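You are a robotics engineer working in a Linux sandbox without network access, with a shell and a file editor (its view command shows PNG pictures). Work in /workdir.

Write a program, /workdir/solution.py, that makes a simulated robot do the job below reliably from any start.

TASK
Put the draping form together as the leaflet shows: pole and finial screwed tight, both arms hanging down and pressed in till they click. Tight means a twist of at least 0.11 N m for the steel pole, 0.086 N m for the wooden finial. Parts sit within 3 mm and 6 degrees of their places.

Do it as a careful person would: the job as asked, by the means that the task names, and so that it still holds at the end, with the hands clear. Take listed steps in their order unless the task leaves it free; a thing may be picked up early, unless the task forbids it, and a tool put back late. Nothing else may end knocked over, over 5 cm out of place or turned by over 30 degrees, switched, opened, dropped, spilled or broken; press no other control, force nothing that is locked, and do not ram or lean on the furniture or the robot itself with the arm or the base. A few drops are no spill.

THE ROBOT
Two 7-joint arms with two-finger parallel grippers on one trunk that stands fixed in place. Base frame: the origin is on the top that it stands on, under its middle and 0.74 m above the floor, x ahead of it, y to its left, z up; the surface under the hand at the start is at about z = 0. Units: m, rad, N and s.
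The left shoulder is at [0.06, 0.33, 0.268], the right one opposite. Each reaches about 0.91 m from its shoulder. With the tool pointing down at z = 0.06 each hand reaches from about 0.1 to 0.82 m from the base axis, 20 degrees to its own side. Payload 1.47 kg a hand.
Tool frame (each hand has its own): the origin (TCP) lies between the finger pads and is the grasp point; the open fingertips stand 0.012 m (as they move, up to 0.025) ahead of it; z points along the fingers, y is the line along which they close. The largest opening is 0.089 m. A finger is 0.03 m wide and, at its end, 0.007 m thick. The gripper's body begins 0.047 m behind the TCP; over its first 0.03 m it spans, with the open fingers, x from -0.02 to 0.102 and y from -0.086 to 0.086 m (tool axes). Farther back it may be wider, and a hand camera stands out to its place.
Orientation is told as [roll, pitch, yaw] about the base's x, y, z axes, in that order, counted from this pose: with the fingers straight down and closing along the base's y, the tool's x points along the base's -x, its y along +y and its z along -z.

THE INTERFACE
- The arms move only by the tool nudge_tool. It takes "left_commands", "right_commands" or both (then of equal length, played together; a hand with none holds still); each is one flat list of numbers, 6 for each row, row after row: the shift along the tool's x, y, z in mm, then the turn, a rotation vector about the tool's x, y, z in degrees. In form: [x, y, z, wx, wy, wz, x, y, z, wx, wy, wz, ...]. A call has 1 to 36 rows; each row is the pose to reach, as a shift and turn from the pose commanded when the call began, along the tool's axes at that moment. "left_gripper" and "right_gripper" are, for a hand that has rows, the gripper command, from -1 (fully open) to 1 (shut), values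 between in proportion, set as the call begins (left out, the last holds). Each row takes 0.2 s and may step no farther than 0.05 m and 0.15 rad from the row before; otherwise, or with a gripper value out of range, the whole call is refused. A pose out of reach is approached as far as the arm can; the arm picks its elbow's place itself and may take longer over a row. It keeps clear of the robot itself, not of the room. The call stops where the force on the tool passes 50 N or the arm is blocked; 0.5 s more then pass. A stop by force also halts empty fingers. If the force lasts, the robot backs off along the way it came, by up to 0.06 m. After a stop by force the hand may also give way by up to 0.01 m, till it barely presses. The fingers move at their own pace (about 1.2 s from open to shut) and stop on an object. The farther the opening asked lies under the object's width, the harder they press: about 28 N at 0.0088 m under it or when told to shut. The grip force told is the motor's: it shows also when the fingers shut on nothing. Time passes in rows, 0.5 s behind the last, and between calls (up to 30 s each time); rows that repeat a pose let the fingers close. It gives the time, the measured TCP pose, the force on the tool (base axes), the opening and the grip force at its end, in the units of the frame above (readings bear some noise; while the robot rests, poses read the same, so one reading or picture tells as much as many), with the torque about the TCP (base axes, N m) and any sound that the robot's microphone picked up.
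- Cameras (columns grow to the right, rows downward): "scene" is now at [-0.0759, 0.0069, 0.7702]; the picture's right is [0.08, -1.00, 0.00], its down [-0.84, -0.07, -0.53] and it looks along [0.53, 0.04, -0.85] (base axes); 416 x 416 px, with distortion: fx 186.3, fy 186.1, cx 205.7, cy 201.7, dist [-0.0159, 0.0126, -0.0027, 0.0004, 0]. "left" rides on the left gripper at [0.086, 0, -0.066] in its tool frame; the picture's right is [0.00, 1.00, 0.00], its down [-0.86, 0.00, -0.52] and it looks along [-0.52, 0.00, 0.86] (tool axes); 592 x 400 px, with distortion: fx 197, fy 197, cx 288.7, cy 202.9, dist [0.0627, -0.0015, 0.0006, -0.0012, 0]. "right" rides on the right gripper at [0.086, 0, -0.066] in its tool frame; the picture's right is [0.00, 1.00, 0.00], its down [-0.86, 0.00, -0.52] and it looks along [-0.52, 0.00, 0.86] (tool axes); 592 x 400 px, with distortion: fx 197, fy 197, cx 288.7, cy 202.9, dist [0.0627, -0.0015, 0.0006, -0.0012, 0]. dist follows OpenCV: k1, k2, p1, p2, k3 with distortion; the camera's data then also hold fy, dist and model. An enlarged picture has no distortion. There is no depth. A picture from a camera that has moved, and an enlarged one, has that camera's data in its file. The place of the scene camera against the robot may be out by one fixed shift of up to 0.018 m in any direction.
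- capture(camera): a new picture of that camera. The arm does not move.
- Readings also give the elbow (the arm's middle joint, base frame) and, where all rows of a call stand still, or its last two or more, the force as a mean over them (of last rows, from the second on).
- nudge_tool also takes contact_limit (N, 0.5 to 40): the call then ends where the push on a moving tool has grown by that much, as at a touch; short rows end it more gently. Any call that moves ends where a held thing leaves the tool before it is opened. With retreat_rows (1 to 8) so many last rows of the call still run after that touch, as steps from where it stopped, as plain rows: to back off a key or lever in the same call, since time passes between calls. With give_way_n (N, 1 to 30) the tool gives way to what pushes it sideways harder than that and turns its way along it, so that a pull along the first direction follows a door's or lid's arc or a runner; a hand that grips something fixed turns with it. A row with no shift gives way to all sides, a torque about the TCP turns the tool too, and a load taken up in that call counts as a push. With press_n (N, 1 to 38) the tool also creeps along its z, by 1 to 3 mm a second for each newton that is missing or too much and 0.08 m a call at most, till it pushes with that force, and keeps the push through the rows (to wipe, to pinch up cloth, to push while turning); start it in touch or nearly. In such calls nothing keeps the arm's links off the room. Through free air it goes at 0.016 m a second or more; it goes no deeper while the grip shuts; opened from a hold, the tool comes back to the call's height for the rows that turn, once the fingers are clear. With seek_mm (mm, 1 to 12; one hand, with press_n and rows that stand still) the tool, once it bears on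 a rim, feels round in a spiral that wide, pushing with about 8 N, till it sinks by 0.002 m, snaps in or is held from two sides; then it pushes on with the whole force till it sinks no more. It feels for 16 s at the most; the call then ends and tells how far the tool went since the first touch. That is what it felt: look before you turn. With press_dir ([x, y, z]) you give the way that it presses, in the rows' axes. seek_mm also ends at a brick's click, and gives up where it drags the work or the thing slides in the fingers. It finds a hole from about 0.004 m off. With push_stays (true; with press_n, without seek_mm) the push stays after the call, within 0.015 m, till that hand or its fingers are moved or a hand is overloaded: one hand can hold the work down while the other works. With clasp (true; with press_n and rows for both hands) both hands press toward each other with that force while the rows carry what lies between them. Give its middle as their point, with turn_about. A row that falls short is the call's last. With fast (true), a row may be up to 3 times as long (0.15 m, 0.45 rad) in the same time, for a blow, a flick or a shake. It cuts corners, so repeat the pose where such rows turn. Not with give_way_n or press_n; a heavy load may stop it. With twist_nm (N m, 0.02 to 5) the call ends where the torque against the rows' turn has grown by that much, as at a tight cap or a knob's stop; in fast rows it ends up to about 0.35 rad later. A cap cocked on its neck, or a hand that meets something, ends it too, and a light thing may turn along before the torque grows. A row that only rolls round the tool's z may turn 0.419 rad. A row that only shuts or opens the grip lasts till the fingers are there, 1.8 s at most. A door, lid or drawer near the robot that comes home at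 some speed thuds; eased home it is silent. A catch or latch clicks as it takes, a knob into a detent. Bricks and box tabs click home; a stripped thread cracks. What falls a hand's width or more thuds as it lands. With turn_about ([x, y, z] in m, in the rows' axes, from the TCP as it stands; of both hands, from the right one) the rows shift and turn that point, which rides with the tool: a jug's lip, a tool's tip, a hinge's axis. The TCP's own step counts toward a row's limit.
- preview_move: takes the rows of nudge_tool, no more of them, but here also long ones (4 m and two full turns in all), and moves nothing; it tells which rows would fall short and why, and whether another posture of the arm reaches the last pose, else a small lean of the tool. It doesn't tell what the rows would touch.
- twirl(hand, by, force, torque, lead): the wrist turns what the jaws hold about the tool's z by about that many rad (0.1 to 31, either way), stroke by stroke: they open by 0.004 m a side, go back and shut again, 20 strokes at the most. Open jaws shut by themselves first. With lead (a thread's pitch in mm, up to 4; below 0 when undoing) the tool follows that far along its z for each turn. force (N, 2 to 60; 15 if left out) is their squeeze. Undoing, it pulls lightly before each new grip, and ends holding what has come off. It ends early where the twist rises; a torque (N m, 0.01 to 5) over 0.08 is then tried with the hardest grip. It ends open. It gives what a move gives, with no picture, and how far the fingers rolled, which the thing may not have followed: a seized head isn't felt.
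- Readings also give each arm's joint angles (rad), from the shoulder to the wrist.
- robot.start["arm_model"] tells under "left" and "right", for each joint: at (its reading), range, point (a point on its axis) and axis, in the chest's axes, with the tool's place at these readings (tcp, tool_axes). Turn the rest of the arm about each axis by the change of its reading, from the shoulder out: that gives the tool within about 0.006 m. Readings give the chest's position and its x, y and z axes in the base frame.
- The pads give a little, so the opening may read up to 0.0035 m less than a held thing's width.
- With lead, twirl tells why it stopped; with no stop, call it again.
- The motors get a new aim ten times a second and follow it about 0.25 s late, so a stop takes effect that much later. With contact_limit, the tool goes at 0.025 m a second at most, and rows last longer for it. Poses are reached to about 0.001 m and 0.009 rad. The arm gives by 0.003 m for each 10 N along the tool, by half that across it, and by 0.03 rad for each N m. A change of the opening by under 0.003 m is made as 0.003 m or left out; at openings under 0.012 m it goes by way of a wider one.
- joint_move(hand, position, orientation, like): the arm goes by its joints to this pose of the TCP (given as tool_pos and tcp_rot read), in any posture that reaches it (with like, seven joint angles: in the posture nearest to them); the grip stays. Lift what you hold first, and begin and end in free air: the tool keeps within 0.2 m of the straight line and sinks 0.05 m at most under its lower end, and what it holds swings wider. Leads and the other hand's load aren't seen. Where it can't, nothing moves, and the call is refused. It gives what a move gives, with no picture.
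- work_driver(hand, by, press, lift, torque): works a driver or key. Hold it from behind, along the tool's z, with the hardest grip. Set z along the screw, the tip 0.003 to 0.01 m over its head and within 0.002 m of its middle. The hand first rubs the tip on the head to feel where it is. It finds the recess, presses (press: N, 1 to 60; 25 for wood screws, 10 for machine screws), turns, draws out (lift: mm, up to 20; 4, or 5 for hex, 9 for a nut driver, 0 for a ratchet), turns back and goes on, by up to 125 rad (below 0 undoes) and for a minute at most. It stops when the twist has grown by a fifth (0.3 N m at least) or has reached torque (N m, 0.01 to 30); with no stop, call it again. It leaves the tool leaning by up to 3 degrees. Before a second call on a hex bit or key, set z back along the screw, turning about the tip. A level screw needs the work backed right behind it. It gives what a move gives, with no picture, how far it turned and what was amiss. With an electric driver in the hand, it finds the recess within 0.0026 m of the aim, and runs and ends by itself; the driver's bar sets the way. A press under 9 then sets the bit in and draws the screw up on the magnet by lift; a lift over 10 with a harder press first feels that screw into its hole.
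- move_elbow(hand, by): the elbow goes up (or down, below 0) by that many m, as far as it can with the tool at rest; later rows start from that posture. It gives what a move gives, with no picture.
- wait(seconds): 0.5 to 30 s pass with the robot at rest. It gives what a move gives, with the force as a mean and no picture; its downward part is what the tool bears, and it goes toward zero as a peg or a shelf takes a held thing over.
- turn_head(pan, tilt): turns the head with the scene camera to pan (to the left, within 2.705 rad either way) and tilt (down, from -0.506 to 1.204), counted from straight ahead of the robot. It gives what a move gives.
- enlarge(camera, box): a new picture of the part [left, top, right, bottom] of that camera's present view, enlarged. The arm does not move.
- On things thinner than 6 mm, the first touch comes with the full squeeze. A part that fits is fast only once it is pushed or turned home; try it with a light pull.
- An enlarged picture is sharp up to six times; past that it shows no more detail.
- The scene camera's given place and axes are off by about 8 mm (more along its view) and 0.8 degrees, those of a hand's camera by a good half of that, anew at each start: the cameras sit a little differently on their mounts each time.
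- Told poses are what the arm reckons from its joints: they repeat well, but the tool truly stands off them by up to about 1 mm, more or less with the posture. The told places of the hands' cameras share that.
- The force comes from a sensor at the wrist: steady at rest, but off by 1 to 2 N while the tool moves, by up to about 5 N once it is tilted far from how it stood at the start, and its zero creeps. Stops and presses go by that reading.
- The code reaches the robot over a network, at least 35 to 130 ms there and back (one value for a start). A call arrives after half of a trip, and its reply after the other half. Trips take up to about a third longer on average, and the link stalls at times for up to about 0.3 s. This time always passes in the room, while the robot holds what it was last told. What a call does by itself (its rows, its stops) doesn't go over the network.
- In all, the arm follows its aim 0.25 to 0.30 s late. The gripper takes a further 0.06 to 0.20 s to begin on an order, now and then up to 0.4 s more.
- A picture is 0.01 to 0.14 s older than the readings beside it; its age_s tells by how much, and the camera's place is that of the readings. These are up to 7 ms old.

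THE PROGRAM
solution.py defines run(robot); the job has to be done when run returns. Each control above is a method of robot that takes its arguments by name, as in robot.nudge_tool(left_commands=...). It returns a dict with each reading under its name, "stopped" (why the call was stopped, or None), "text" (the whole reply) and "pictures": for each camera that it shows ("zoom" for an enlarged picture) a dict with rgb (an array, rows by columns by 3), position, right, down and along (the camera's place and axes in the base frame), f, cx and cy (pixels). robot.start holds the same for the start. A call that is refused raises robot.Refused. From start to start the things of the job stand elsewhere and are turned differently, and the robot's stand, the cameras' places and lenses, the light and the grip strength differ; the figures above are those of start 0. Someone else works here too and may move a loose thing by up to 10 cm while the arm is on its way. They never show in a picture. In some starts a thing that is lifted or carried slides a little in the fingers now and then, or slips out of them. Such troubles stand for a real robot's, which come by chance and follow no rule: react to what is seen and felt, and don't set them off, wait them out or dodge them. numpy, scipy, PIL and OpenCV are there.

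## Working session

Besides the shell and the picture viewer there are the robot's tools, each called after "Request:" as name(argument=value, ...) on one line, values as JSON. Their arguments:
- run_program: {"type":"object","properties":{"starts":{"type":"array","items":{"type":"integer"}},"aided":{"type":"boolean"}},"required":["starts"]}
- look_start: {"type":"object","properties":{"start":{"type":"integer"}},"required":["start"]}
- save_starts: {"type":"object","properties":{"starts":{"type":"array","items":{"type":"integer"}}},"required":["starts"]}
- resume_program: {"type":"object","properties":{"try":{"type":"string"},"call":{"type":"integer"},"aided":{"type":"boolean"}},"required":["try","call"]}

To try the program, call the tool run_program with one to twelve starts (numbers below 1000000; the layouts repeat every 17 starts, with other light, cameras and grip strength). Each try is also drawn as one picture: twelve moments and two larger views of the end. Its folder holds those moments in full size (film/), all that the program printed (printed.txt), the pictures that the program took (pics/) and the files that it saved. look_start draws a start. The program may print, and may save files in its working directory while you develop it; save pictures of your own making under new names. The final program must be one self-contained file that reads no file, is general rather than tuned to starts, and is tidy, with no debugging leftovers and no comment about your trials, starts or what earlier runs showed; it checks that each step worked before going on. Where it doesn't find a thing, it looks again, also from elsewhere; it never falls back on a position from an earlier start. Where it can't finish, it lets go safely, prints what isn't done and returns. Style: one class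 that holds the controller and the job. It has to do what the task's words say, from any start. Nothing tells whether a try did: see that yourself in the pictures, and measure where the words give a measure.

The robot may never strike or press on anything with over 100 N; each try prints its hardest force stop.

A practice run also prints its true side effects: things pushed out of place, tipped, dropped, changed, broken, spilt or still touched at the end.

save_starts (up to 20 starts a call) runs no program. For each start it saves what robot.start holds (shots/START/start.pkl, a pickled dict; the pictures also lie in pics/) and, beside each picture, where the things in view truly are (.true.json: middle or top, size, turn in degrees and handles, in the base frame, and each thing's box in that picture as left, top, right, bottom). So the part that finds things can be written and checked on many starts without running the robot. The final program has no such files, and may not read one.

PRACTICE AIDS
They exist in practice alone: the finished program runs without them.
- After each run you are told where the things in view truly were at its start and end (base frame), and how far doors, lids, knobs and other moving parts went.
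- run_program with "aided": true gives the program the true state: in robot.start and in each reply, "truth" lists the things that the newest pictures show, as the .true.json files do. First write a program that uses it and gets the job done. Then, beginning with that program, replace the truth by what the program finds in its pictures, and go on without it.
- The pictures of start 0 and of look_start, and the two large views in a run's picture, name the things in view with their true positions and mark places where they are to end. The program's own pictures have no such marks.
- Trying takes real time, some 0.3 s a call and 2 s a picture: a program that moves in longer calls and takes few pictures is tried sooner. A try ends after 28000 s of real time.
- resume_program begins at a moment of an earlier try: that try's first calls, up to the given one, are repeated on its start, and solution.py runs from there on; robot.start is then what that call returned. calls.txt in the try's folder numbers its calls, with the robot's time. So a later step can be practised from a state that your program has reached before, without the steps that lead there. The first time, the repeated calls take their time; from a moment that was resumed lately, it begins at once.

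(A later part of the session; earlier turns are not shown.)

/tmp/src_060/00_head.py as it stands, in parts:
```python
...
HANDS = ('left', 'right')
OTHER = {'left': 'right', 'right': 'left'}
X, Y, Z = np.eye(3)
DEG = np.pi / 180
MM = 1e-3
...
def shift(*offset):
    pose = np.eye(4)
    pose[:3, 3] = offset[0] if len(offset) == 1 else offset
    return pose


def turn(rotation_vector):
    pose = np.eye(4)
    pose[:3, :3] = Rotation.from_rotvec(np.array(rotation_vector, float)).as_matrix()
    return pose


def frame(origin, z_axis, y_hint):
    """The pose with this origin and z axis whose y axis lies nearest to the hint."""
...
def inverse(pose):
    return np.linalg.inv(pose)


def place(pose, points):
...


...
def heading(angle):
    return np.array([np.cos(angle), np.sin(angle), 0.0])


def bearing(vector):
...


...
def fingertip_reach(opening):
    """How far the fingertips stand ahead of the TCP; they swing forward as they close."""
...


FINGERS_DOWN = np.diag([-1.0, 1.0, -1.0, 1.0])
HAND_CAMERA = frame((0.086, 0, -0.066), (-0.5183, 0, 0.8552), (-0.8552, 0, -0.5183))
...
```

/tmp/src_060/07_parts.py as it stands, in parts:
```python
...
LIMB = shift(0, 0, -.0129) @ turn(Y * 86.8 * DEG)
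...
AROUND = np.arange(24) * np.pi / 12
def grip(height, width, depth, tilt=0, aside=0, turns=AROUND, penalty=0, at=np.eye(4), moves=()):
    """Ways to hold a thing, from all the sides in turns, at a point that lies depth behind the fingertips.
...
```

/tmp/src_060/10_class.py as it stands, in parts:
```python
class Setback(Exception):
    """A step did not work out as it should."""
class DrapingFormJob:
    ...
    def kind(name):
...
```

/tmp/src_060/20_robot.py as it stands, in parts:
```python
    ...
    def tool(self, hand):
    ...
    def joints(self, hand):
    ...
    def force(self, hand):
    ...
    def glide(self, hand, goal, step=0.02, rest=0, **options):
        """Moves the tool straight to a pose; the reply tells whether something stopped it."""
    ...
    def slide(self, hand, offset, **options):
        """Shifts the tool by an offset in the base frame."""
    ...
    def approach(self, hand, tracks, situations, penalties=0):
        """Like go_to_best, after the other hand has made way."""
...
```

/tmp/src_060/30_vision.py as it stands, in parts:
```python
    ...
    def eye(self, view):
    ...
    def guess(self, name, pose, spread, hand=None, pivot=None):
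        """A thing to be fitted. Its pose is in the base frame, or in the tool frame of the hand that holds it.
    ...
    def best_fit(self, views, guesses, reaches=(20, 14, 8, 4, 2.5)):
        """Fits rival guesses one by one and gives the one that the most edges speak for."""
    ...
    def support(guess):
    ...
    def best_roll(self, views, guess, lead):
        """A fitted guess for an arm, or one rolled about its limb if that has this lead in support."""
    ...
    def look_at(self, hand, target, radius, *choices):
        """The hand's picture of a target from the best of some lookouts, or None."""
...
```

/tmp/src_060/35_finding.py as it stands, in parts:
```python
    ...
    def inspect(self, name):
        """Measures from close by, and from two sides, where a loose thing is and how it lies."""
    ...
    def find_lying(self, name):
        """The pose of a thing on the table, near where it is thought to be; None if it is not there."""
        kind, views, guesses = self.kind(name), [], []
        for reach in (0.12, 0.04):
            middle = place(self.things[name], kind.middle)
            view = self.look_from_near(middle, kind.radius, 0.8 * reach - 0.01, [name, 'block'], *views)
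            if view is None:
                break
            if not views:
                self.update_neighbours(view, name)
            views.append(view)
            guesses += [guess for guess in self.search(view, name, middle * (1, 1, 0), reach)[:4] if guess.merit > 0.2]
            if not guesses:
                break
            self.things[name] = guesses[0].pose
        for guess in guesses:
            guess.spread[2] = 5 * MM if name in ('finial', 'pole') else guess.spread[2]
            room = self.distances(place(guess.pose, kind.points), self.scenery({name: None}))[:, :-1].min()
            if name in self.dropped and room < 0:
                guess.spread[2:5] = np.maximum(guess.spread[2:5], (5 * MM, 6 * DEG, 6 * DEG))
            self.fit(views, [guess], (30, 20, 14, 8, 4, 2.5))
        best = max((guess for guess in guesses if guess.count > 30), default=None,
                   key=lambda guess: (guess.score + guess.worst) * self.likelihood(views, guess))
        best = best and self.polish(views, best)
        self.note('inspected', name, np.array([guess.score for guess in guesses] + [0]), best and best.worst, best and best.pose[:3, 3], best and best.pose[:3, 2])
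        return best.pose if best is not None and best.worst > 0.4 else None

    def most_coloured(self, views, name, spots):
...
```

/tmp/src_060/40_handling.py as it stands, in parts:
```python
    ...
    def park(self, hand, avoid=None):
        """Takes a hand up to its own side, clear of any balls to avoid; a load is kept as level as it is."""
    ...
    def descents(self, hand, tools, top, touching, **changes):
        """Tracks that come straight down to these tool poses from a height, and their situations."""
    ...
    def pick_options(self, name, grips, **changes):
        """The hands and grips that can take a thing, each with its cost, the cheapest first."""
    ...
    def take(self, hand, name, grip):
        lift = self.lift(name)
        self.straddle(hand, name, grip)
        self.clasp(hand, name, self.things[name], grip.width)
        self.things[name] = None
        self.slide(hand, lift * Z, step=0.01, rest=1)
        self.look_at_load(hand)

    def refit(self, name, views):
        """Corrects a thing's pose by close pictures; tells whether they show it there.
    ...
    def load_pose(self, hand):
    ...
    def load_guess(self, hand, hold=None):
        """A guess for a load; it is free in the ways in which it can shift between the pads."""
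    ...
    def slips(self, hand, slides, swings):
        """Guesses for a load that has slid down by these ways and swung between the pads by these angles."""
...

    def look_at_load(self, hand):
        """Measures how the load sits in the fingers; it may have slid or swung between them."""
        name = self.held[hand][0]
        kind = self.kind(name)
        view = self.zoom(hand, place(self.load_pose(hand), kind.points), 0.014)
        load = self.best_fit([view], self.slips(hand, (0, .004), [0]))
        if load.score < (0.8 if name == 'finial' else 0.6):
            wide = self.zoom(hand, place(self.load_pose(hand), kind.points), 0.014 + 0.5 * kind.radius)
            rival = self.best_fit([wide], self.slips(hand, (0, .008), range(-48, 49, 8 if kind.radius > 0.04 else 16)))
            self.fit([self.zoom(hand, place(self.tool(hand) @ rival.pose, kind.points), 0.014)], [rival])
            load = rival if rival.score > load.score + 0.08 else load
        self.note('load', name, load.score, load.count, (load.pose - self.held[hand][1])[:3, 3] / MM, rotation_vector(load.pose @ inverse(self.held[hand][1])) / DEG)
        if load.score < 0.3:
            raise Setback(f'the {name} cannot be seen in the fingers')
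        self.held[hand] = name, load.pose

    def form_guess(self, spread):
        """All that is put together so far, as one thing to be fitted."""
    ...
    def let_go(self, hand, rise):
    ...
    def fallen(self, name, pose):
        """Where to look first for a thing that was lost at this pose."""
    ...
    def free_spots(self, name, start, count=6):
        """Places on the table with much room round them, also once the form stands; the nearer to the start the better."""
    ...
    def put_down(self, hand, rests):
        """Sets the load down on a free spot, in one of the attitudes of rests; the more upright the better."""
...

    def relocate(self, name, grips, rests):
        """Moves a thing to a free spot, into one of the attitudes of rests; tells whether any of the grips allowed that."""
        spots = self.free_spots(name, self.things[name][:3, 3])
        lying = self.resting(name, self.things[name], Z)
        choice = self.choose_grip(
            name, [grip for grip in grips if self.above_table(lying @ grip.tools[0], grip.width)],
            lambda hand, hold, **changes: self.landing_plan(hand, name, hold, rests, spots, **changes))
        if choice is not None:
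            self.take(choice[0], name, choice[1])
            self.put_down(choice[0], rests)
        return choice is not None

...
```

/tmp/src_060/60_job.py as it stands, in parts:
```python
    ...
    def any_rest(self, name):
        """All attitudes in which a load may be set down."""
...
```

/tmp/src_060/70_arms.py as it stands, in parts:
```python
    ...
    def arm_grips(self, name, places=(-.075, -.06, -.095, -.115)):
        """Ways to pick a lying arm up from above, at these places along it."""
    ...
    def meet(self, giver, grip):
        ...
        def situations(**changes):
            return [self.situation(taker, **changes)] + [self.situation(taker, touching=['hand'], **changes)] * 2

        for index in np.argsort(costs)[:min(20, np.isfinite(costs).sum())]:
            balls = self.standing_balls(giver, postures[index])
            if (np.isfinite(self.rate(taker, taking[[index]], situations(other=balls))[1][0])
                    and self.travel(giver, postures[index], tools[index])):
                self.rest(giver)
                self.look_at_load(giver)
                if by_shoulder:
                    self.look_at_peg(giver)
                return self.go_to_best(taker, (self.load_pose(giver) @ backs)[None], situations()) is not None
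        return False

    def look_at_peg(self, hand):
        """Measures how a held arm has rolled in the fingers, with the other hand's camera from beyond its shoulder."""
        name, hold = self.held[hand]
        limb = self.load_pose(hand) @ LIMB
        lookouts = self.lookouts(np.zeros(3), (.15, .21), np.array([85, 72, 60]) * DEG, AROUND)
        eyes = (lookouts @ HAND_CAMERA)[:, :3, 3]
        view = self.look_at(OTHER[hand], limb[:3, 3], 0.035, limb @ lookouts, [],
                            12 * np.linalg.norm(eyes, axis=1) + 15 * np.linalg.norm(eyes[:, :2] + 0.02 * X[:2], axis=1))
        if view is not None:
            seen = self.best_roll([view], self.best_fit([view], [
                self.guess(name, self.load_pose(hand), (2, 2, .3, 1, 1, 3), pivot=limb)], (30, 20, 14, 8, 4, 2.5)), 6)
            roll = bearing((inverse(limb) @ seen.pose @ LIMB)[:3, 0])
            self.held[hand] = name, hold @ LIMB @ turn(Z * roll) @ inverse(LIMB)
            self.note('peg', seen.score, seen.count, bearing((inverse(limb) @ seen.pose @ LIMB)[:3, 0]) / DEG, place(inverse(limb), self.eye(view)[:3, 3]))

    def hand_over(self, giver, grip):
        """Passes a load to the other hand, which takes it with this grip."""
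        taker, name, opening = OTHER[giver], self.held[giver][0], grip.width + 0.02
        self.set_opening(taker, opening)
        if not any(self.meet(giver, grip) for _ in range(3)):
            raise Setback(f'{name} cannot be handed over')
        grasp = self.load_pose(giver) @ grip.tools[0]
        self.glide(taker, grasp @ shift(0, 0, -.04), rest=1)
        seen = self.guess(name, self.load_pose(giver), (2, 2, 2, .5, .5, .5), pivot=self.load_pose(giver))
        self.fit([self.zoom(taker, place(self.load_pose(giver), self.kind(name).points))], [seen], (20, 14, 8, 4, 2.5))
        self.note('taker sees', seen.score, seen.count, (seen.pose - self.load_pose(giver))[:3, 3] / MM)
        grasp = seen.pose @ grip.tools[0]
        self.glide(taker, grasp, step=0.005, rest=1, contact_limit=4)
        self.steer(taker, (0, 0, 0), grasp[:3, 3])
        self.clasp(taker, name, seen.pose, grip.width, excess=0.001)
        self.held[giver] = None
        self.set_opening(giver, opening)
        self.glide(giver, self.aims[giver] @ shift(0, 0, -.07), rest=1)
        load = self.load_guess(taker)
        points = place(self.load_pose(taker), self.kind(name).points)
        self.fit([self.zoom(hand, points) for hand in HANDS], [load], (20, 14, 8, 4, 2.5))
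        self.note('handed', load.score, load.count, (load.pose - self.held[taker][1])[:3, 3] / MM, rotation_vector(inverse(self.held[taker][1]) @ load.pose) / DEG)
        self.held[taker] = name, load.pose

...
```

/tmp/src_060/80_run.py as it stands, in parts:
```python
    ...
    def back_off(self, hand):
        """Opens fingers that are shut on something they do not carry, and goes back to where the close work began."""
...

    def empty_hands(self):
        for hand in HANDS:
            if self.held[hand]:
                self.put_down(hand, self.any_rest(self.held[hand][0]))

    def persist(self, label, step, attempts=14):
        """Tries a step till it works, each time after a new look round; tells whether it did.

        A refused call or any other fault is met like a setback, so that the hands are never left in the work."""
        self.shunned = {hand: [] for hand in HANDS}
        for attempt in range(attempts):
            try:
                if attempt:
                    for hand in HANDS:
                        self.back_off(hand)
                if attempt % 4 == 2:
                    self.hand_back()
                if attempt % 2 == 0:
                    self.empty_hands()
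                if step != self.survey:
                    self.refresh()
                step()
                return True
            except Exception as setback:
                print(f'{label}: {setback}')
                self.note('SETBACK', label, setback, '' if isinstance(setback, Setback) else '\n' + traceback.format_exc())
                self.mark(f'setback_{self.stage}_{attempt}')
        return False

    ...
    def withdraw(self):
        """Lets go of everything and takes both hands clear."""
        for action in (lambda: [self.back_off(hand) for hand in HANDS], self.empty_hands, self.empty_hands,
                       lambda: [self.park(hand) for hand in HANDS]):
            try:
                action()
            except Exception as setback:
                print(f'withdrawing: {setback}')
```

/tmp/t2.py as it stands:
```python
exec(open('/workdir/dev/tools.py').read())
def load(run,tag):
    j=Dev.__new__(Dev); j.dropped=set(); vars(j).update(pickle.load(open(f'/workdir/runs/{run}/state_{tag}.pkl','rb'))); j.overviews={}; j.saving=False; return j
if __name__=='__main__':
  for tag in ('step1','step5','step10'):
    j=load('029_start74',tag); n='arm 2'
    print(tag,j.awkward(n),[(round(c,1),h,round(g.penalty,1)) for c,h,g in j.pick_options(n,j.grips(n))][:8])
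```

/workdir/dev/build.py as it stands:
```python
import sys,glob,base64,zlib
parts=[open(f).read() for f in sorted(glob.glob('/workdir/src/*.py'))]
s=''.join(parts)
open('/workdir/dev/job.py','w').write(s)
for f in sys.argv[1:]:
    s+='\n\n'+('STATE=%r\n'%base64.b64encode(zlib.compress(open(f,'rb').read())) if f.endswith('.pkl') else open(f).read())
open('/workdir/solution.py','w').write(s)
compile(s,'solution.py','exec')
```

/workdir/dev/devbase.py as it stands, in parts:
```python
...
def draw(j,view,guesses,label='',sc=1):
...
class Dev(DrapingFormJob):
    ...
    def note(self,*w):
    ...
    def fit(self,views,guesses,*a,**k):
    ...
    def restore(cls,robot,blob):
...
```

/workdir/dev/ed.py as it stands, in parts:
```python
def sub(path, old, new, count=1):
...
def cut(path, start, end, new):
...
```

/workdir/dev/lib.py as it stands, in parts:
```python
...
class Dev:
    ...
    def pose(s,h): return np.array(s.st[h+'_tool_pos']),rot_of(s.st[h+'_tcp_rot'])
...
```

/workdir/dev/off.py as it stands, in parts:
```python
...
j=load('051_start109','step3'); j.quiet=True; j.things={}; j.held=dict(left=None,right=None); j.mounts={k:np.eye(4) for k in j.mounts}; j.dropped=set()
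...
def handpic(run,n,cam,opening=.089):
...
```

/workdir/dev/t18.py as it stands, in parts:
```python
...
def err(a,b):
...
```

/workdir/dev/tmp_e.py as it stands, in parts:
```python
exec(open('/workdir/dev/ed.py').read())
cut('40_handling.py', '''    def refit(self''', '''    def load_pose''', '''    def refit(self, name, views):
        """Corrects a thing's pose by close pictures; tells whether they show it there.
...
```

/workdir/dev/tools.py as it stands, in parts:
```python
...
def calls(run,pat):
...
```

```bash
cd /workdir; cat > dev/t21.py <<'E'
exec(open('dev/off.py').read())
jj=j
def mk(roll): return frame((.074,0,.013),(1,0,-.038),(0,-1,0))@turn(Z*roll*DEG)@inverse(LIMB)
C=[]
for own,peg,r0 in ((818,822,31),(843,847,31),(852,856,31),(912,916,-30),(946,952,-30),(957,961,-30)):
    R='060_start122'
    k=Dev.__new__(Dev); vars(k).update(vars(jj)); k.mounts=pickle.load(open('/tmp/m122.pkl','rb')); k.things={}
    v=handpic(R,own,'right',.0215); T=v.tools['right']; k.tool=(lambda T:(lambda h:T))(T)
    k.held=dict(left=None,right=('arm 2',mk(r0)))
    k.held['right']='arm 2',k.best_fit([v],k.slips('right',(0,.004),[0])).pose
    w=handpic(R,peg,'left',.046); w.tools['right']=T; w.openings['right']=.0215
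    C.append((R+':%d'%peg,k,v,w,'right'))
for r in ('041_start87','041_start92','041_start93','041_start96','041_start97','045_start100','045_start101','045_start103','045_start112','045_start98','051_start102','051_start104','051_start105','051_start106','051_start107','051_start109'):
    L=calls(r,'load arm')
    for c in calls(r,'peg '):
        o=max(x for x in L if x<c)
        try: k,w=rec(r,c); _,v=rec(r,o)
        except FileNotFoundError: continue
        k.quiet=True; C.append((r+':%d'%c,k,v,w,v.camera))
rng=np.random.default_rng(1)
for tag,k,v,w,h in C:
    name,hold=k.held[h]; limb=k.load_pose(h)@LIMB; out=[]
    def roll(g): return bearing((inverse(limb)@g.pose@LIMB)[:3,0])
    for sz in (.3,3):
        g=k.best_fit([w],[k.guess(name,k.load_pose(h),(2,2,sz,1,1,3),pivot=limb)],(30,20,14,8,4,2.5))
        s=k.best_roll([w],g,6)
        own=[k.support(k.best_fit([v],[k.load_guess(h,hold@LIMB@turn(Z*roll(x))@inverse(LIMB))])) for x in (g,s)]
        out.append('z%g first %.2f %3d r%+4d | roll %.2f %3d r%+4d own %3d %3d'%(sz,g.score,k.support(g),roll(g)/DEG,s.score,k.support(s),roll(s)/DEG,*own))
    print(tag.ljust(18),'  ||  '.join(out),flush=True)
E
time python3 - < dev/t21.py
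```

```text
060_start122:822   z0.3 first 0.48  17 r  +0 | roll 0.62  35 r +27 own  71  39  ||  z3 first 0.57  29 r  +0 | roll 0.63  37 r  +0 own  72  74
060_start122:847   z0.3 first 0.66  40 r  -1 | roll 0.66  40 r  -1 own  83  83  ||  z3 first 0.70  46 r  +0 | roll 0.70  46 r  +0 own  84  84
060_start122:856   z0.3 first 0.57  28 r  -1 | roll 0.57  28 r  -1 own  81  81  ||  z3 first 0.60  33 r  -1 | roll 0.67  41 r  -1 own  78  81
060_start122:916   z0.3 first 0.56  31 r  +0 | roll 0.63  43 r  +0 own  92  91  ||  z3 first 0.70  53 r  +0 | roll 0.70  53 r  +0 own  91  91
060_start122:952   z0.3 first 0.67  43 r  +1 | roll 0.67  43 r  +1 own  91  91  ||  z3 first 0.87  69 r  +1 | roll 0.87  69 r  +1 own  93  93
060_start122:961   z0.3 first 0.73  45 r  +1 | roll 0.80  53 r  +1 own  99  98  ||  z3 first 0.70  42 r  +1 | roll 0.70  42 r  +1 own  97  97
041_start87:599    z0.3 first 0.64  37 r  +0 | roll 0.64  37 r  +0 own  73  73  ||  z3 first 0.79  58 r  +0 | roll 0.79  58 r  +0 own  73  73
041_start87:725    z0.3 first 0.64  44 r  +4 | roll 0.71  56 r  +5 own  63  63  ||  z3 first 0.73  58 r  +5 | roll 0.73  58 r  +5 own  62  62
041_start92:544    z0.3 first 0.78  53 r  +1 | roll 0.78  53 r  +1 own  92  92  ||  z3 first 0.75  49 r  +1 | roll 0.82  57 r  +0 own  92  92
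041_start92:681    z0.3 first 0.79  54 r  -1 | roll 0.79  54 r  -1 own 100 100  ||  z3 first 0.77  51 r  -1 | roll 0.77  51 r  -1 own 100 100
041_start93:559    z0.3 first 0.77  51 r  -1 | roll 0.83  59 r  -1 own  87  87  ||  z3 first 0.85  61 r  -1 | roll 0.85  61 r  -1 own  89  89
041_start93:689    z0.3 first 0.74  47 r  -1 | roll 0.74  47 r  -1 own  87  87  ||  z3 first 0.80  54 r  -1 | roll 0.80  54 r  -1 own  87  87
041_start96:635    z0.3 first 0.66  40 r  +0 | roll 0.66  40 r  +0 own  97  97  ||  z3 first 0.65  39 r  +0 | roll 0.65  39 r  +0 own  97  97
041_start96:769    z0.3 first 0.64  42 r  -1 | roll 0.64  42 r  -1 own  81  81  ||  z3 first 0.68  49 r  -1 | roll 0.68  49 r  -1 own  82  82
041_start97:547    z0.3 first 0.72  44 r  +0 | roll 0.72  44 r  +0 own  95  95  ||  z3 first 0.76  48 r  +0 | roll 0.76  48 r  +0 own  92  92
041_start97:673    z0.3 first 0.65  38 r  -1 | roll 0.72  45 r  -1 own  51  49  ||  z3 first 0.78  54 r  -2 | roll 0.78  54 r  -2 own  48  48
045_start100:700   z0.3 first 0.65  37 r  +1 | roll 0.71  47 r -47 own  69  72  ||  z3 first 0.64  36 r  +0 | roll 0.75  49 r -19 own  68  66
045_start100:710   z0.3 first 0.58  31 r  +0 | roll 0.74  56 r +23 own  72  78  ||  z3 first 0.44  12 r  -2 | roll 0.70  51 r +23 own  72  78
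045_start100:854   z0.3 first 0.78  50 r  +1 | roll 0.78  50 r  +1 own  85  85  ||  z3 first 0.75  47 r  +2 | roll 0.82  55 r  +3 own  85  80
045_start101:611   z0.3 first 0.69  47 r  -3 | roll 0.75  57 r  -3 own  69  70  ||  z3 first 0.72  50 r  -3 | roll 0.72  50 r  -3 own  69  69
045_start101:739   z0.3 first 0.67  38 r  +0 | roll 0.67  38 r  +0 own  95  95  ||  z3 first 0.74  45 r  +0 | roll 0.74  45 r  +0 own  97  97
045_start103:700   z0.3 first 0.74  48 r  -3 | roll 0.74  48 r  -3 own  80  80  ||  z3 first 0.75  50 r  -3 | roll 0.81  56 r  -3 own  81  80
045_start103:830   z0.3 first 0.85  61 r  +0 | roll 0.85  61 r  +0 own  82  82  ||  z3 first 0.90  68 r  +0 | roll 0.90  68 r  +0 own  82  82
045_start112:679   z0.3 first 0.58  32 r  -1 | roll 0.58  32 r  -1 own  74  74  ||  z3 first 0.61  35 r  -2 | roll 0.65  43 r  -2 own  73  72
045_start112:794   z0.3 first 0.66  41 r  -1 | roll 0.66  41 r  -1 own  87  87  ||  z3 first 0.76  57 r  -1 | roll 0.76  57 r  -1 own  90  90
045_start98:727    z0.3 first 0.68  40 r  +1 | roll 0.74  48 r  +1 own  89  90  ||  z3 first 0.76  50 r  +1 | roll 0.76  50 r  +1 own  92  92
045_start98:872    z0.3 first 0.50  23 r  +0 | roll 0.61  41 r  -5 own  77  79  ||  z3 first 0.67  51 r  -2 | roll 0.67  51 r  -2 own  82  82
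051_start102:659   z0.3 first 0.49  19 r  -1 | roll 0.75  54 r +19 own  40  56  ||  z3 first 0.49  19 r  -1 | roll 0.75  56 r +20 own  39  56
051_start102:779   z0.3 first 0.77  51 r  +0 | roll 0.77  51 r  +0 own  77  77  ||  z3 first 0.72  46 r  +0 | roll 0.72  46 r  +0 own  80  80
051_start104:753   z0.3 first 0.56  27 r  +0 | roll 0.56  27 r  +0 own  72  72  ||  z3 first 0.62  35 r  +0 | roll 0.71  47 r  +0 own  71  71
051_start104:763   z0.3 first 0.49  20 r  +3 | roll 0.67  46 r +28 own  58  69  ||  z3 first 0.43  11 r  +4 | roll 0.56  28 r -65 own  61  60
051_start105:770   z0.3 first 0.66  41 r  -1 | roll 0.66  41 r  -1 own  86  86  ||  z3 first 0.71  51 r  -1 | roll 0.71  51 r  -1 own  86  86
051_start105:887   z0.3 first 0.56  27 r  -5 | roll 0.77  52 r +17 own  52  60  ||  z3 first 0.53  24 r  -5 | roll 0.78  53 r +17 own  51  57
051_start105:894   z0.3 first 0.70  45 r  -1 | roll 0.70  45 r  -1 own  59  59  ||  z3 first 0.67  43 r  +0 | roll 0.67  43 r  +0 own  59  59
051_start106:675   z0.3 first 0.69  41 r  +0 | roll 0.69  41 r  +0 own  89  89  ||  z3 first 0.76  51 r  +0 | roll 0.76  51 r  +0 own  88  88
051_start106:861   z0.3 first 0.71  46 r  -2 | roll 0.71  46 r  -2 own  67  67  ||  z3 first 0.77  55 r  -2 | roll 0.77  55 r  -2 own  68  68
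051_start106:1002  z0.3 first 0.69  41 r  -2 | roll 0.69  41 r  -2 own  60  60  ||  z3 first 0.67  39 r  -2 | roll 0.72  46 r  -3 own  61  60
051_start107:700   z0.3 first 0.64  44 r  -1 | roll 0.72  55 r  -1 own 101 101  ||  z3 first 0.70  51 r  -1 | roll 0.70  51 r  -1 own 102 102
051_start107:820   z0.3 first 0.65  36 r  -1 | roll 0.65  36 r  -1 own  89  89  ||  z3 first 0.69  41 r  -1 | roll 0.69  41 r  -1 own  88  88
051_start109:598   z0.3 first 0.62  31 r  +2 | roll 0.69  42 r  +0 own  59  59  ||  z3 first 0.63  35 r  +3 | roll 0.83  61 r  +0 own  59  60
051_start109:725   z0.3 first 0.89 105 r  +1 | roll 0.89 105 r  +1 own  68  68  ||  z3 first 0.91 108 r  +1 | roll 0.91 108 r  +1 own  70  70
real	2m46.730s
user	5m15.377s
sys	0m0.747s
```

```bash
cd /workdir; python3 - <<'E'
s=open('dev/t21.py').read()
s=s[:s.index('rng=')]+'''
import os
TRUE={'045_start100:700':-22,'045_start100:710':23,'051_start102:659':20,'051_start104:763':28,'051_start105:887':17}
rng=np.random.default_rng(1)
part=int(os.environ['P'])
for i,(tag,k,v,w,h) in enumerate(C):
  if i%2!=part: continue
  name,hold0=k.held[h]; true=TRUE.get(tag,0)
  for e in (0,) if tag in TRUE else (0,rng.choice([-50,-25,25,50])):
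    hold=hold0@LIMB@turn(Z*e*DEG)@inverse(LIMB); k.held[h]=name,hold
    limb=k.load_pose(h)@LIMB; out=[]
    def roll(g): return bearing((inverse(limb)@g.pose@LIMB)[:3,0])
    for sz,sp in ((.3,(1,1,1)),(.3,(1.5,1.5,3)),(3,(1.5,1.5,3))):
        g=k.best_fit([w],[k.guess(name,k.load_pose(h),(2,2,sz,1,1,3),pivot=limb)],(30,20,14,8,4,2.5))
        L=[g.pose@LIMB@turn(Z*a) for a in np.arange(0,360,6)*DEG]
        s=k.best_fit([w],[k.guess(name,l@inverse(LIMB),(*sp,.5,.5,4),None,l) for l in L],(14,8,4,2.5))
        own=[k.support(k.best_fit([v],[k.load_guess(h,hold@LIMB@turn(Z*roll(x))@inverse(LIMB))])) for x in (g,s)]
        a=s if k.support(s)>k.support(g)+6 else g
        b=s if k.support(s)+own[1]>k.support(g)+own[0]+6 else g
        out+=[round(roll(x)/DEG+e-true) for x in (a,b)]
    print(tag,e,*out,flush=True)
'''
open('dev/t22.py','w').write(s)
E
export OMP_NUM_THREADS=1 OPENBLAS_NUM_THREADS=1; (P=0 python3 - < dev/t22.py > /tmp/p0.txt &  P=1 python3 - < dev/t22.py > /tmp/p1.txt; wait); cat /tmp/p0.txt /tmp/p1.txt | awk '{bad=0; for(i=3;i<=8;i++){ if($i>8||$i<-8){n[i]++;bad=1}}; if(bad)print} END{print NR; for(i=3;i<=8;i++) printf "%d ", n[i]}'
```

```text
060_start122:822 0 28 -1 0 0 0 0
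060_start122:822 -25 4 4 5 5 -26 2
045_start100:700 0 -25 -25 -10 -10 28 28
051_start104:763 0 1 1 1 1 -156 -156
051_start105:887 0 1 1 -8 -22 -3 -3
060_start122:847 -25 -22 -1 -1 -1 0 0
041_start87:725 50 27 27 67 67 28 28
051_start104:753 -25 -31 -31 -31 -31 12 12
051_start107:700 25 -2 -2 -2 -2 19 19
77
5 3 3 4 6 5 
```

```bash
cd /workdir; grep -A3 -E "taker sees 0\.[0-5]" runs/*/log.txt | cut -c1-190; grep -n "" src/80_run.py | sed -n 50,105p | head -0; cat dev/x4.py; cat dev/final.py
```

```text
runs/041_start87/log.txt:[1275 #729 c163] taker sees 0.5895 95 [0.6997 -0.2779 -0.252]
runs/041_start87/log.txt-[1279 #731 c163] closed arm 2 0.0232 25.9 [0.70 0.10 4.00]
runs/041_start87/log.txt-[1282 #735 c163] handed 0.8962 280 [0.5933 -0.9294 0.2339] [-1.54 -1.73 0.46]
runs/041_start87/log.txt-[1282 #735 c163]   best right 48 48 0.8241 [-0.10 -0.63 -0.46 1.69 -0.29 2.02 1.75]
--
runs/058_start110/log.txt:[876 #122 c46] taker sees 0.3644 384 [2.65 -0.59 -1.43]
runs/058_start110/log.txt-[881 #124 c46] closed ring 0.0512 27.1 [3.30 -0.50 0.20]
runs/058_start110/log.txt-[884 #128 c46] handed 0.6382 599 [-1.22 0.17 3.23] [0.2058 0.3453 -0.0113]
runs/058_start110/log.txt-[884 #128 c47]   best left 48 48 0.907 [-0.03 -0.65 -0.48 1.69 -0.32 2.03 1.00]
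--
runs/059_start110/log.txt:[861 #104 c44] taker sees 0.3108 378 [0.64 -1.22 0.52]
runs/059_start110/log.txt-[869 #109 c44] closed ring 0.0539 27.5 [2.00 -1.10 1.50]
runs/059_start110/log.txt-[872 #113 c45] handed 0.4886 657 [-0.44 1.80 3.05] [-0.6483 0.2692 0.0148]
runs/059_start110/log.txt-[872 #113 c46]   best left 48 48 0.6669 [-0.08 -0.64 -0.47 1.69 -0.30 2.02 -0.60]
def run(robot):
    j=Dev.restore(robot,STATE); j.cap=6; j.trim=np.zeros(3); j.berths={h:(j.tool(h),j.joints(h)) for h in HANDS}; j.aims={h:j.tool(h) for h in HANDS}
    j.part(j.stage+1,12)
import glob,re
s=''.join(open(f).read() for f in sorted(glob.glob('/workdir/src/*.py')))
s=s.replace('''    def note(self, *words):
        pass

''','')
s=''.join(l for l in s.splitlines(True) if not re.match(r'\s*self\.(note\(|mark\(|stage =)',l))
s=s.replace('def work(self, first=0):','def work(self):').replace('in list(enumerate(steps))[first:]:','in enumerate(steps):')
s=re.sub(r'\n{4,}','\n\n\n',s)
s+='\n\ndef run(robot):\n    DrapingFormJob(robot).work()\n'
compile(s,'solution.py','exec')
open('/workdir/solution.py','w').write(s)
print(len(s.splitlines()),'lines',len(s),'chars')
```

```bash
cd /workdir; python3 - <<'E'
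exec(open('/workdir/dev/ed.py').read())
sub('35_finding.py','''        """The pose of a thing on the table, near where it is thought to be; None if it is not there."""
''','''        """The pose of a thing on the table, near where it is thought to be; None if it is not there.

        Two pictures of something slender agree only if it may float a little, as the cameras' distances are not exact."""
''')
sub('35_finding.py','''            guess.spread[2] = 5 * MM if name in ('finial', 'pole') else guess.spread[2]
''','''            guess.spread[2] = max(guess.spread[2], {'finial': 5, 'pole': 5, 'arm': 2}.get(name.split()[0], 0) * MM)
''')
sub('35_finding.py','''        return best.pose if best is not None and best.worst > 0.4 else None
''','''        if best is None or best.worst <= 0.4:
            return None
        height = place(best.pose, kind.points)[:, 2].min()
        return shift(-height * Z) @ best.pose if name.startswith('arm') and abs(height) < 0.0035 else best.pose
''')
sub('40_handling.py','''        self.slide(hand, lift * Z, step=0.01, rest=1)
        self.look_at_load(hand)
''','''        self.slide(hand, lift * Z, step=0.01, rest=1)
        self.look_at_load(hand, self.misreadings(hand) if name.startswith('arm') else [])
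''')
sub('40_handling.py','''    def look_at_load(self, hand):
        """Measures how the load sits in the fingers; it may have slid or swung between them."""
''','''    def misreadings(self, hand):
        """Guesses for an arm that the jaws have drawn to their middle, whichever way round and up it really lay."""
        limb = self.held[hand][1] @ LIMB
        limb = frame(limb[:3, 3] * (1, 0, 1), limb[:3, 2] * (1, 0, 1), limb[:3, 1])
        guesses = [self.load_guess(hand, limb @ end @ turn(Z * roll) @ inverse(LIMB))
                   for end in (np.eye(4), shift(0, 0, -.153) @ turn(X * np.pi)) for roll in AROUND[::2]]
        for guess in guesses[1:]:
            guess.credit = 0.75
        return guesses

    def look_at_load(self, hand, rivals=()):
        """Measures how the load sits in the fingers, where it may have slid or swung; gives the picture."""
''')
sub('40_handling.py','''self.best_fit([view], self.slips(hand, (0, .004), [0]))
''','''self.best_fit([view], [*self.slips(hand, (0, .004), [0]), *rivals])
''')
sub('40_handling.py','''            raise Setback(f'the {name} cannot be seen in the fingers')
        self.held[hand] = name, load.pose
''','''            raise Setback(f'the {name} cannot be seen in the fingers')
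        self.held[hand] = name, load.pose
        return view
''')
sub('40_handling.py','''    def relocate(self, name, grips, rests):
''','''    def unload(self, hand):
        """Lowers a load whose seat in the fingers is in doubt till it touches the table, and lets it go there."""
        name = self.held[hand][0]
        tools = [shift(*spot[:2], fingertip_reach(0) + 0.002) @ turn(Z * angle) @ FINGERS_DOWN
                 for spot in self.free_spots(name, self.tool(hand)[:3, 3]) for angle in AROUND[::2]]
        tracks, situations = self.descents(hand, tools, 2 * self.kind(name).radius + 0.02, [], load=None)
        index = self.approach(hand, tracks, situations)
        if index is None:
            raise Setback(f'no place was found for the {name}')
        self.glide(hand, tools[index], step=0.005, contact_limit=4)
        self.note('unloaded', name, self.tool(hand)[:3, 3], self.force(hand))
        self.let_go(hand, 0.075)
        self.things[name] = self.fallen(name, self.things[name])
        self.dropped.add(name)

    def relocate(self, name, grips, rests):
''')
sub('70_arms.py','''                self.look_at_load(giver)
                if by_shoulder:
                    self.look_at_peg(giver)
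''','''                view = self.look_at_load(giver)
                if by_shoulder:
                    self.look_at_peg(giver, view)
''')
cut('70_arms.py','    def look_at_peg(self, hand):','    def hand_over(self','''    def look_at_peg(self, hand, own_view):
        """Measures how a held arm has rolled in the fingers, with the other hand's camera from beyond its shoulder.

        The holding hand's own picture has a say in whether it has rolled far."""
        name, hold = self.held[hand]
        limb = self.load_pose(hand) @ LIMB
        lookouts = self.lookouts(np.zeros(3), (.15, .21), np.array([85, 72, 60]) * DEG, AROUND)
        eyes = (lookouts @ HAND_CAMERA)[:, :3, 3]
        view = self.look_at(OTHER[hand], limb[:3, 3], 0.035, limb @ lookouts, [],
                            12 * np.linalg.norm(eyes, axis=1) + 15 * np.linalg.norm(eyes[:, :2] + 0.02 * X[:2], axis=1))
        if view is not None:
            near = self.best_fit([view], [self.guess(name, self.load_pose(hand), (2, 2, .3, 1, 1, 3), pivot=limb)],
                                 (30, 20, 14, 8, 4, 2.5))
            holds, supports = [], []
            for seen in (near, self.best_roll([view], near, 6)):
                holds.append(hold @ LIMB @ turn(Z * bearing((inverse(limb) @ seen.pose @ LIMB)[:3, 0])) @ inverse(LIMB))
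                own = self.best_fit([own_view], [self.load_guess(hand, holds[-1])])
                supports.append(self.support(seen) + self.support(own))
                self.note('peg', seen.score, seen.count, bearing((inverse(limb) @ seen.pose @ LIMB)[:3, 0]) / DEG, own.score, supports[-1])
            self.held[hand] = name, holds[np.argmax(supports)]

''')
sub('70_arms.py','''        grasp = seen.pose @ grip.tools[0]
''','''        if name.startswith('arm') and seen.score < 0.42:
            raise Setback(f'{name} has shifted in the fingers')
        grasp = seen.pose @ grip.tools[0]
''')
cut('80_run.py','    def empty_hands(self):','    def persist','''    def empty_hands(self, insist=False):
        """Sets all loads down; insisting, it does so by touch alone where it cannot by sight."""
        for hand in HANDS:
            try:
                if self.held[hand]:
                    self.put_down(hand, self.any_rest(self.held[hand][0]))
            except Setback:
                if not (insist and self.held[hand]):
                    raise
                self.back_off(hand)
                self.unload(hand)

''')
sub('80_run.py','''                if attempt % 2 == 0:
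                    self.empty_hands()
''','''                if attempt % 2 == 0:
                    self.empty_hands(insist=attempt >= 4)
''')
sub('80_run.py','''        for action in (lambda: [self.back_off(hand) for hand in HANDS], self.empty_hands, self.empty_hands,
                       lambda: [self.park(hand) for hand in HANDS]):
''','''        for action in (lambda: [self.back_off(hand) for hand in HANDS], self.empty_hands,
                       lambda: self.empty_hands(insist=True), lambda: [self.park(hand) for hand in HANDS]):
''')
E
python3 dev/build.py dev/devbase.py dev/e8.py
cat > dev/t23.py <<'E'
exec(open('dev/off.py').read())
R='060_start121'
j.mounts,hold=pickle.load(open('/tmp/h121.pkl','rb'))
j.on_table=lambda s,m=0: np.ones(len(s),bool)
def roll(pose): return round(bearing((pose@LIMB)[2,:2]*(-1,1))/DEG)
def say(t,p): print(t,'yaw %.1f'%(bearing((p@LIMB)[:3,2])/DEG),'roll',roll(p),(p@LIMB)[:3,3].round(4))
V=[handpic(R,n,'right',.089) for n in (818,822)]
it=iter(V); j.look_from_near=lambda *a,**k: next(it); j.update_neighbours=lambda *a: None; j.quiet=False
j.things['arm 2']=shift(.48,-.28,.025)@turn(Z*18*DEG)
p=j.find_lying('arm 2'); say('lying',p); j.things['arm 2']=p
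W=[handpic(R,n,'right',.035) for n in (843,845)]
for k in (1,2): print(j.refit('arm 2',W[:k])); say('refit',j.things['arm 2'])
j.things={}
# reversed prior
v=handpic(R,851,'right',.0215); T=v.tools['right']; j.tool=lambda h:T
wrong=frame((.3379,-.3328,.0129),heading(-157.3*DEG)+.037*Z,Z)@inverse(LIMB); say('wrong',wrong)
j.held['right']='arm 2',inverse(shift(0,0,-.075)@T)@wrong
j.zoom=lambda *a,**k: v
t=time.time(); j.look_at_load('right',j.misreadings('right')); say('load',T@j.held['right'][1]); print(time.time()-t)
ims=[draw(j,v,[j.load_guess('right')])]
# swung arm as the taker sees it
R='060_start122'; j.mounts=pickle.load(open('/tmp/m122.pkl','rb'))
for own,tk,r0 in ((818,826,31),(852,863,31),(912,921,-30),(957,965,-30)):
    v=handpic(R,own,'right',.0215); T=v.tools['right']
    j.held['right']='arm 2',frame((.074,0,.013),(1,0,-.038),(0,-1,0))@turn(Z*r0*DEG)@inverse(LIMB)
    j.held['right']='arm 2',j.best_fit([v],j.slips('right',(0,.004),[0])).pose
    w=handpic(R,tk,'left',.046); w.tools['right']=T; w.openings['right']=.0215
    s=j.guess('arm 2',j.load_pose('right'),(2,2,2,.5,.5,.5),pivot=j.load_pose('right')); j.fit([w],[s],(20,14,8,4,2.5)); print(tk,s.score,s.count)
E
python3 - < dev/t23.py
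cat > dev/t24.py <<'E'
exec(open('dev/t18.py').read().split("if __name__")[0])
for tag,k,v,h in C[3:]:
    name,hold=k.held[h]
    if np.linalg.norm(hold[:3,3])<.04: continue
    a=k.best_fit([v],k.slips(h,(0,.004),[0]))
    b=k.best_fit([v],k.slips(h,(0,.004),[0])+k.misreadings(h))
    k.held[h]=name,hold@LIMB@shift(0,0,-.151)@turn(X*np.pi)@turn(Z*1.0)@turn(Y*.05)@inverse(LIMB)
    c=k.best_fit([v],k.slips(h,(0,.004),[0])+k.misreadings(h))
    print(tag,'%.2f | %.2f | reversed prior %.2f'%(a.score,b.score,c.score),np.round(err(a.pose,b.pose),1),np.round(err(a.pose,c.pose),1))
E
python3 - < dev/t24.py
```

```text
[354 #180 c1] inspected arm 2 [0.966 0.8577 0.4851 0.5151 0.9706 0.9196 0.5047 0.5067 0] 0.8892 [0.4804 -0.2866 0.0241] [0.1705 -0.4566 0.8732]
lying yaw 18.1 roll 29 [ 0.4782 -0.2807  0.0151]
[354 #180 c1] close look arm 2 0.8141 0.8141 195 [1.11 1.22 -0.27]
True
refit yaw 18.8 roll 31 [ 0.4791 -0.2793  0.015 ]
[354 #180 c2] close look arm 2 0.7989 0.7227 392 [0.02 -0.3273 -0.3605]
True
refit yaw 18.8 roll 32 [ 0.479  -0.2793  0.0148]
wrong yaw -157.3 roll 90 [ 0.3379 -0.3328  0.0129]
[354 #180 c2] load arm 2 0.6211 140 [146.67 18.37 -41.06] [50.55 -95.35 142.56]
load yaw 22.5 roll 154 [ 0.4765 -0.2745  0.0874]
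0.35210299491882324
826 0.9895833333333334 96
863 0.15594635183864453 76
921 0.9406678306011478 102
965 0.812872837139965 90
041_start87:590 0.63 | 0.68 | reversed prior 0.70 [0.1 0.3 0.2] [  5.7   2.8 122.1]
041_start92:532 0.88 | 0.88 | reversed prior 0.79 [0. 0. 0.] [0.9 0.6 0.4]
041_start93:549 0.91 | 0.92 | reversed prior 0.83 [0.1 0.1 0. ] [1.3 0.1 0.4]
045_start100:690 0.93 | 0.93 | reversed prior 0.88 [4.5 1.2 3. ] [11.4  3.6 53.4]
045_start100:706 0.89 | 0.92 | reversed prior 0.94 [0.5 0.2 0. ] [ 4.7  1.6 93.9]
045_start101:595 0.87 | 0.89 | reversed prior 0.73 [0.2 0.  0.4] [3.1 1.1 0.4]
045_start98:686 0.88 | 0.88 | reversed prior 0.83 [0. 0. 0.] [1.3 0.2 0.2]
045_start98:724 0.90 | 0.90 | reversed prior 0.85 [0. 0. 0.] [2.5 0.4 2.1]
051_start102:629 0.68 | 0.68 | reversed prior 0.65 [0. 0. 0.] [0.7 0.1 0.1]
051_start102:656 0.64 | 0.65 | reversed prior 0.62 [2.  0.2 0.6] [  7.7   2.2 121.2]
051_start104:621 0.90 | 0.91 | reversed prior 0.81 [0. 0. 0.] [2.2 0.2 0.7]
051_start105:762 0.86 | 0.89 | reversed prior 0.75 [0. 0. 0.] [0.9 0.9 0. ]
051_start106:666 0.93 | 0.93 | reversed prior 0.82 [0. 0. 0.] [1.3 0.3 1.2]
051_start107:691 0.81 | 0.81 | reversed prior 0.70 [0.  0.  0.1] [  3.7   1.7 150.9]
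051_start109:588 0.96 | 0.98 | reversed prior 0.94 [0. 0. 0.] [ 6.5  2.6 62.8]
```

```bash
cd /workdir; grep -E "MARK step9|MARK step8" runs/051_start109/log.txt; n=$(grep "MARK step9" runs/051_start109/log.txt | sed 's/.*#\([0-9]*\).*/\1/'); sed -n "$((n-2)),$((n+3))p" runs/051_start109/calls.txt
cat > dev/x6.py <<'E'
def run(robot):
    j=Dev.restore(robot,STATE); j.cap=6; j.trim=np.zeros(3); j.berths={h:(j.tool(h),j.joints(h)) for h in HANDS}; j.aims={h:j.tool(h) for h in HANDS}
    j.quiet=True
    j.inspect('arm 1'); _,hand,g=j.pick_options('arm 1',j.arm_grips('arm 1'))[0]; j.take(hand,'arm 1',g)
    j.held[hand]='arm 1',shift(0,0,.012)@turn(Y*69*DEG)@shift(0,0,-.012)@j.held[hand][1]
    def fail(*a): raise Setback('no place')
    j.put_down=fail
    j.empty_hands(insist=True)
    del j.put_down
    j.part(10,12)
E
python3 dev/build.py dev/devbase.py runs/051_start109/state_step9.pkl dev/x6.py
```

```text
[657 #392 c83] MARK step8
[1131 #548 c103] MARK step9
546 1123.6 s nudge_tool
547 1123.7 s enlarge
548 1130.8 s nudge_tool
549 1133.0 s joint_move
550 1135.6 s joint_move
551 1138.0 s joint_move
```

Request:
resume_program(try="051_start109", call=548)

```text
start 109: the program ran to its end; ended at 1625 s after 314 calls; force stops 0; side effects: none; picture: runs/061_start109/film.png
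truly, at the start (base frame, m): cast iron foot middle [0.35, 0.102, 0.022], turned -86.0 degrees; ring pincushion middle [0.271, 0.462, 0.012], turned 163.0 degrees; skirt cage middle [0.501, 0.416, 0.039], turned -114.0 degrees; linen torso middle [0.451, -0.097, 0.131], turned 17.0 degrees; neck plate middle [0.191, 0.187, 0.005], turned 3.0 degrees; steel pole middle [0.351, 0.326, 0.119], turned -129.0 degrees; wooden finial middle [0.191, 0.108, 0.015], turned 58.0 degrees; padded arm middle [0.191, -0.167, 0.016], turned 88.0 degrees; padded arm middle [0.196, -0.099, 0.016], turned 87.0 degrees; draping form leaflet middle [0.65, 0.35, 0.133], turned -100.0 degrees; peg block middle [0.332, 0.303, 0.015], turned -129.0 degrees
truly, at the end (base frame, m): cast iron foot middle [0.349, 0.101, 0.022], turned -85.0 degrees; ring pincushion middle [0.349, 0.101, 0.058], turned 119.0 degrees; skirt cage middle [0.349, 0.101, 0.131], turned 148.0 degrees; linen torso middle [0.348, 0.1, 0.302], turned -79.0 degrees; neck plate middle [0.349, 0.099, 0.42], turned 60.0 degrees; steel pole middle [0.349, 0.101, 0.133], turned -154.0 degrees; wooden finial middle [0.348, 0.099, 0.445], turned 33.0 degrees; padded arm middle [0.335, 0.175, 0.281], turned -169.0 degrees; padded arm middle [0.365, 0.027, 0.28], turned 11.0 degrees
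reached step12
```

```bash
cd /workdir; grep -E "unloaded|load arm|inspected|peg |SETBACK|taker|pressed|located|straight|refresh" runs/061_start109/log.txt | cut -c1-200; grep -n "heard" runs/061_start109/replies.txt | cut -c1-160 | head
```

```text
[1140 #557 c5] inspected arm 1 [0.9408 0.8191 0.4975 0.4797 0.9451 0.8249 0.4643 0.4943 0] 0.9225 [0.2667 -0.1754 0.0234] [0.0039 -0.4867 0.8736]
[1168 #574 c8] load arm 1 0.8993 176 [-0.16 1.31 1.11] [1.65 -0.42 -0.60]
[1184 #579 c8] unloaded arm 1 [0.3606 -0.2398 0.0283] [0.20 0.70 2.30]
[1193 #588 c9] refresh 0.7844 241 [2.07 -1.04 0.03] []
[1204 #595 c12] inspected arm 1 [0.9203 0.8166 0.481 0.4949 0.9231 0.8053 0.4872 0.5169 0] 0.8737 [0.4294 -0.2086 0.0238] [0.2762 -0.426 0.8615]
[1259 #621 c32] load arm 1 0.8049 216 [-0.02 0.17 1.48] [-0.7669 0.2308 0.6478]
[1268 #626 c33] load arm 1 0.7113 218 [-0.57 -0.36 -1.53] [-0.6432 0.2192 -0.0635]
[1272 #630 c35] peg 0.724 135 -0.4357 0.7338 134.5
[1272 #630 c36] peg 0.724 135 -0.4357 0.7338 134.5
[1280 #634 c36] taker sees 0.9785 93 [-0.1192 0.7475 -0.4377]
[1294 #645 c36] load arm 1 0.9199 116 [0.4956 0.0759 -0.293] [-0.3591 -0.0364 -0.0527]
[1364 #694 c46] pressed True -0.2062
[1381 #709 c48] refresh 0.7609 274 [2.53 -0.56 0.05] []
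[1394 #717 c52] inspected arm 2 [0.9238 0.7713 0.4215 0.409 0.8535 0.8122 0.4428 0.4083 0] 0.9122 [0.273 -0.1074 0.0238] [-0.0042 -0.4772 0.8788]
[1447 #742 c70] load arm 2 0.808 175 [-0.02 2.35 2.69] [4.39 0.36 0.26]
[1456 #747 c70] load arm 2 0.9319 179 [1.11 -0.51 2.15] [0.4176 -0.6457 -0.1173]
[1461 #751 c73] peg 0.6748 119 1.12 0.9333 143.7
[1461 #751 c73] peg 0.7635 119 0.5592 0.9333 154.2
[1471 #758 c73] taker sees 0.9156 144 [0.90 -0.20 -1.27]
[1490 #772 c74] load arm 2 0.7727 44 [-0.4759 0.076 -0.362] [-0.1746 -0.2039 -0.0129]
[1559 #818 c89] pressed True 1.166
[1577 #832 c94] refresh 0.8168 301 [3.35 -1.21 0.08] []
[1624 #859 c106] straight [-0.20 -1.76 0.00]
2609:heard: snap
4887:heard: snap
```

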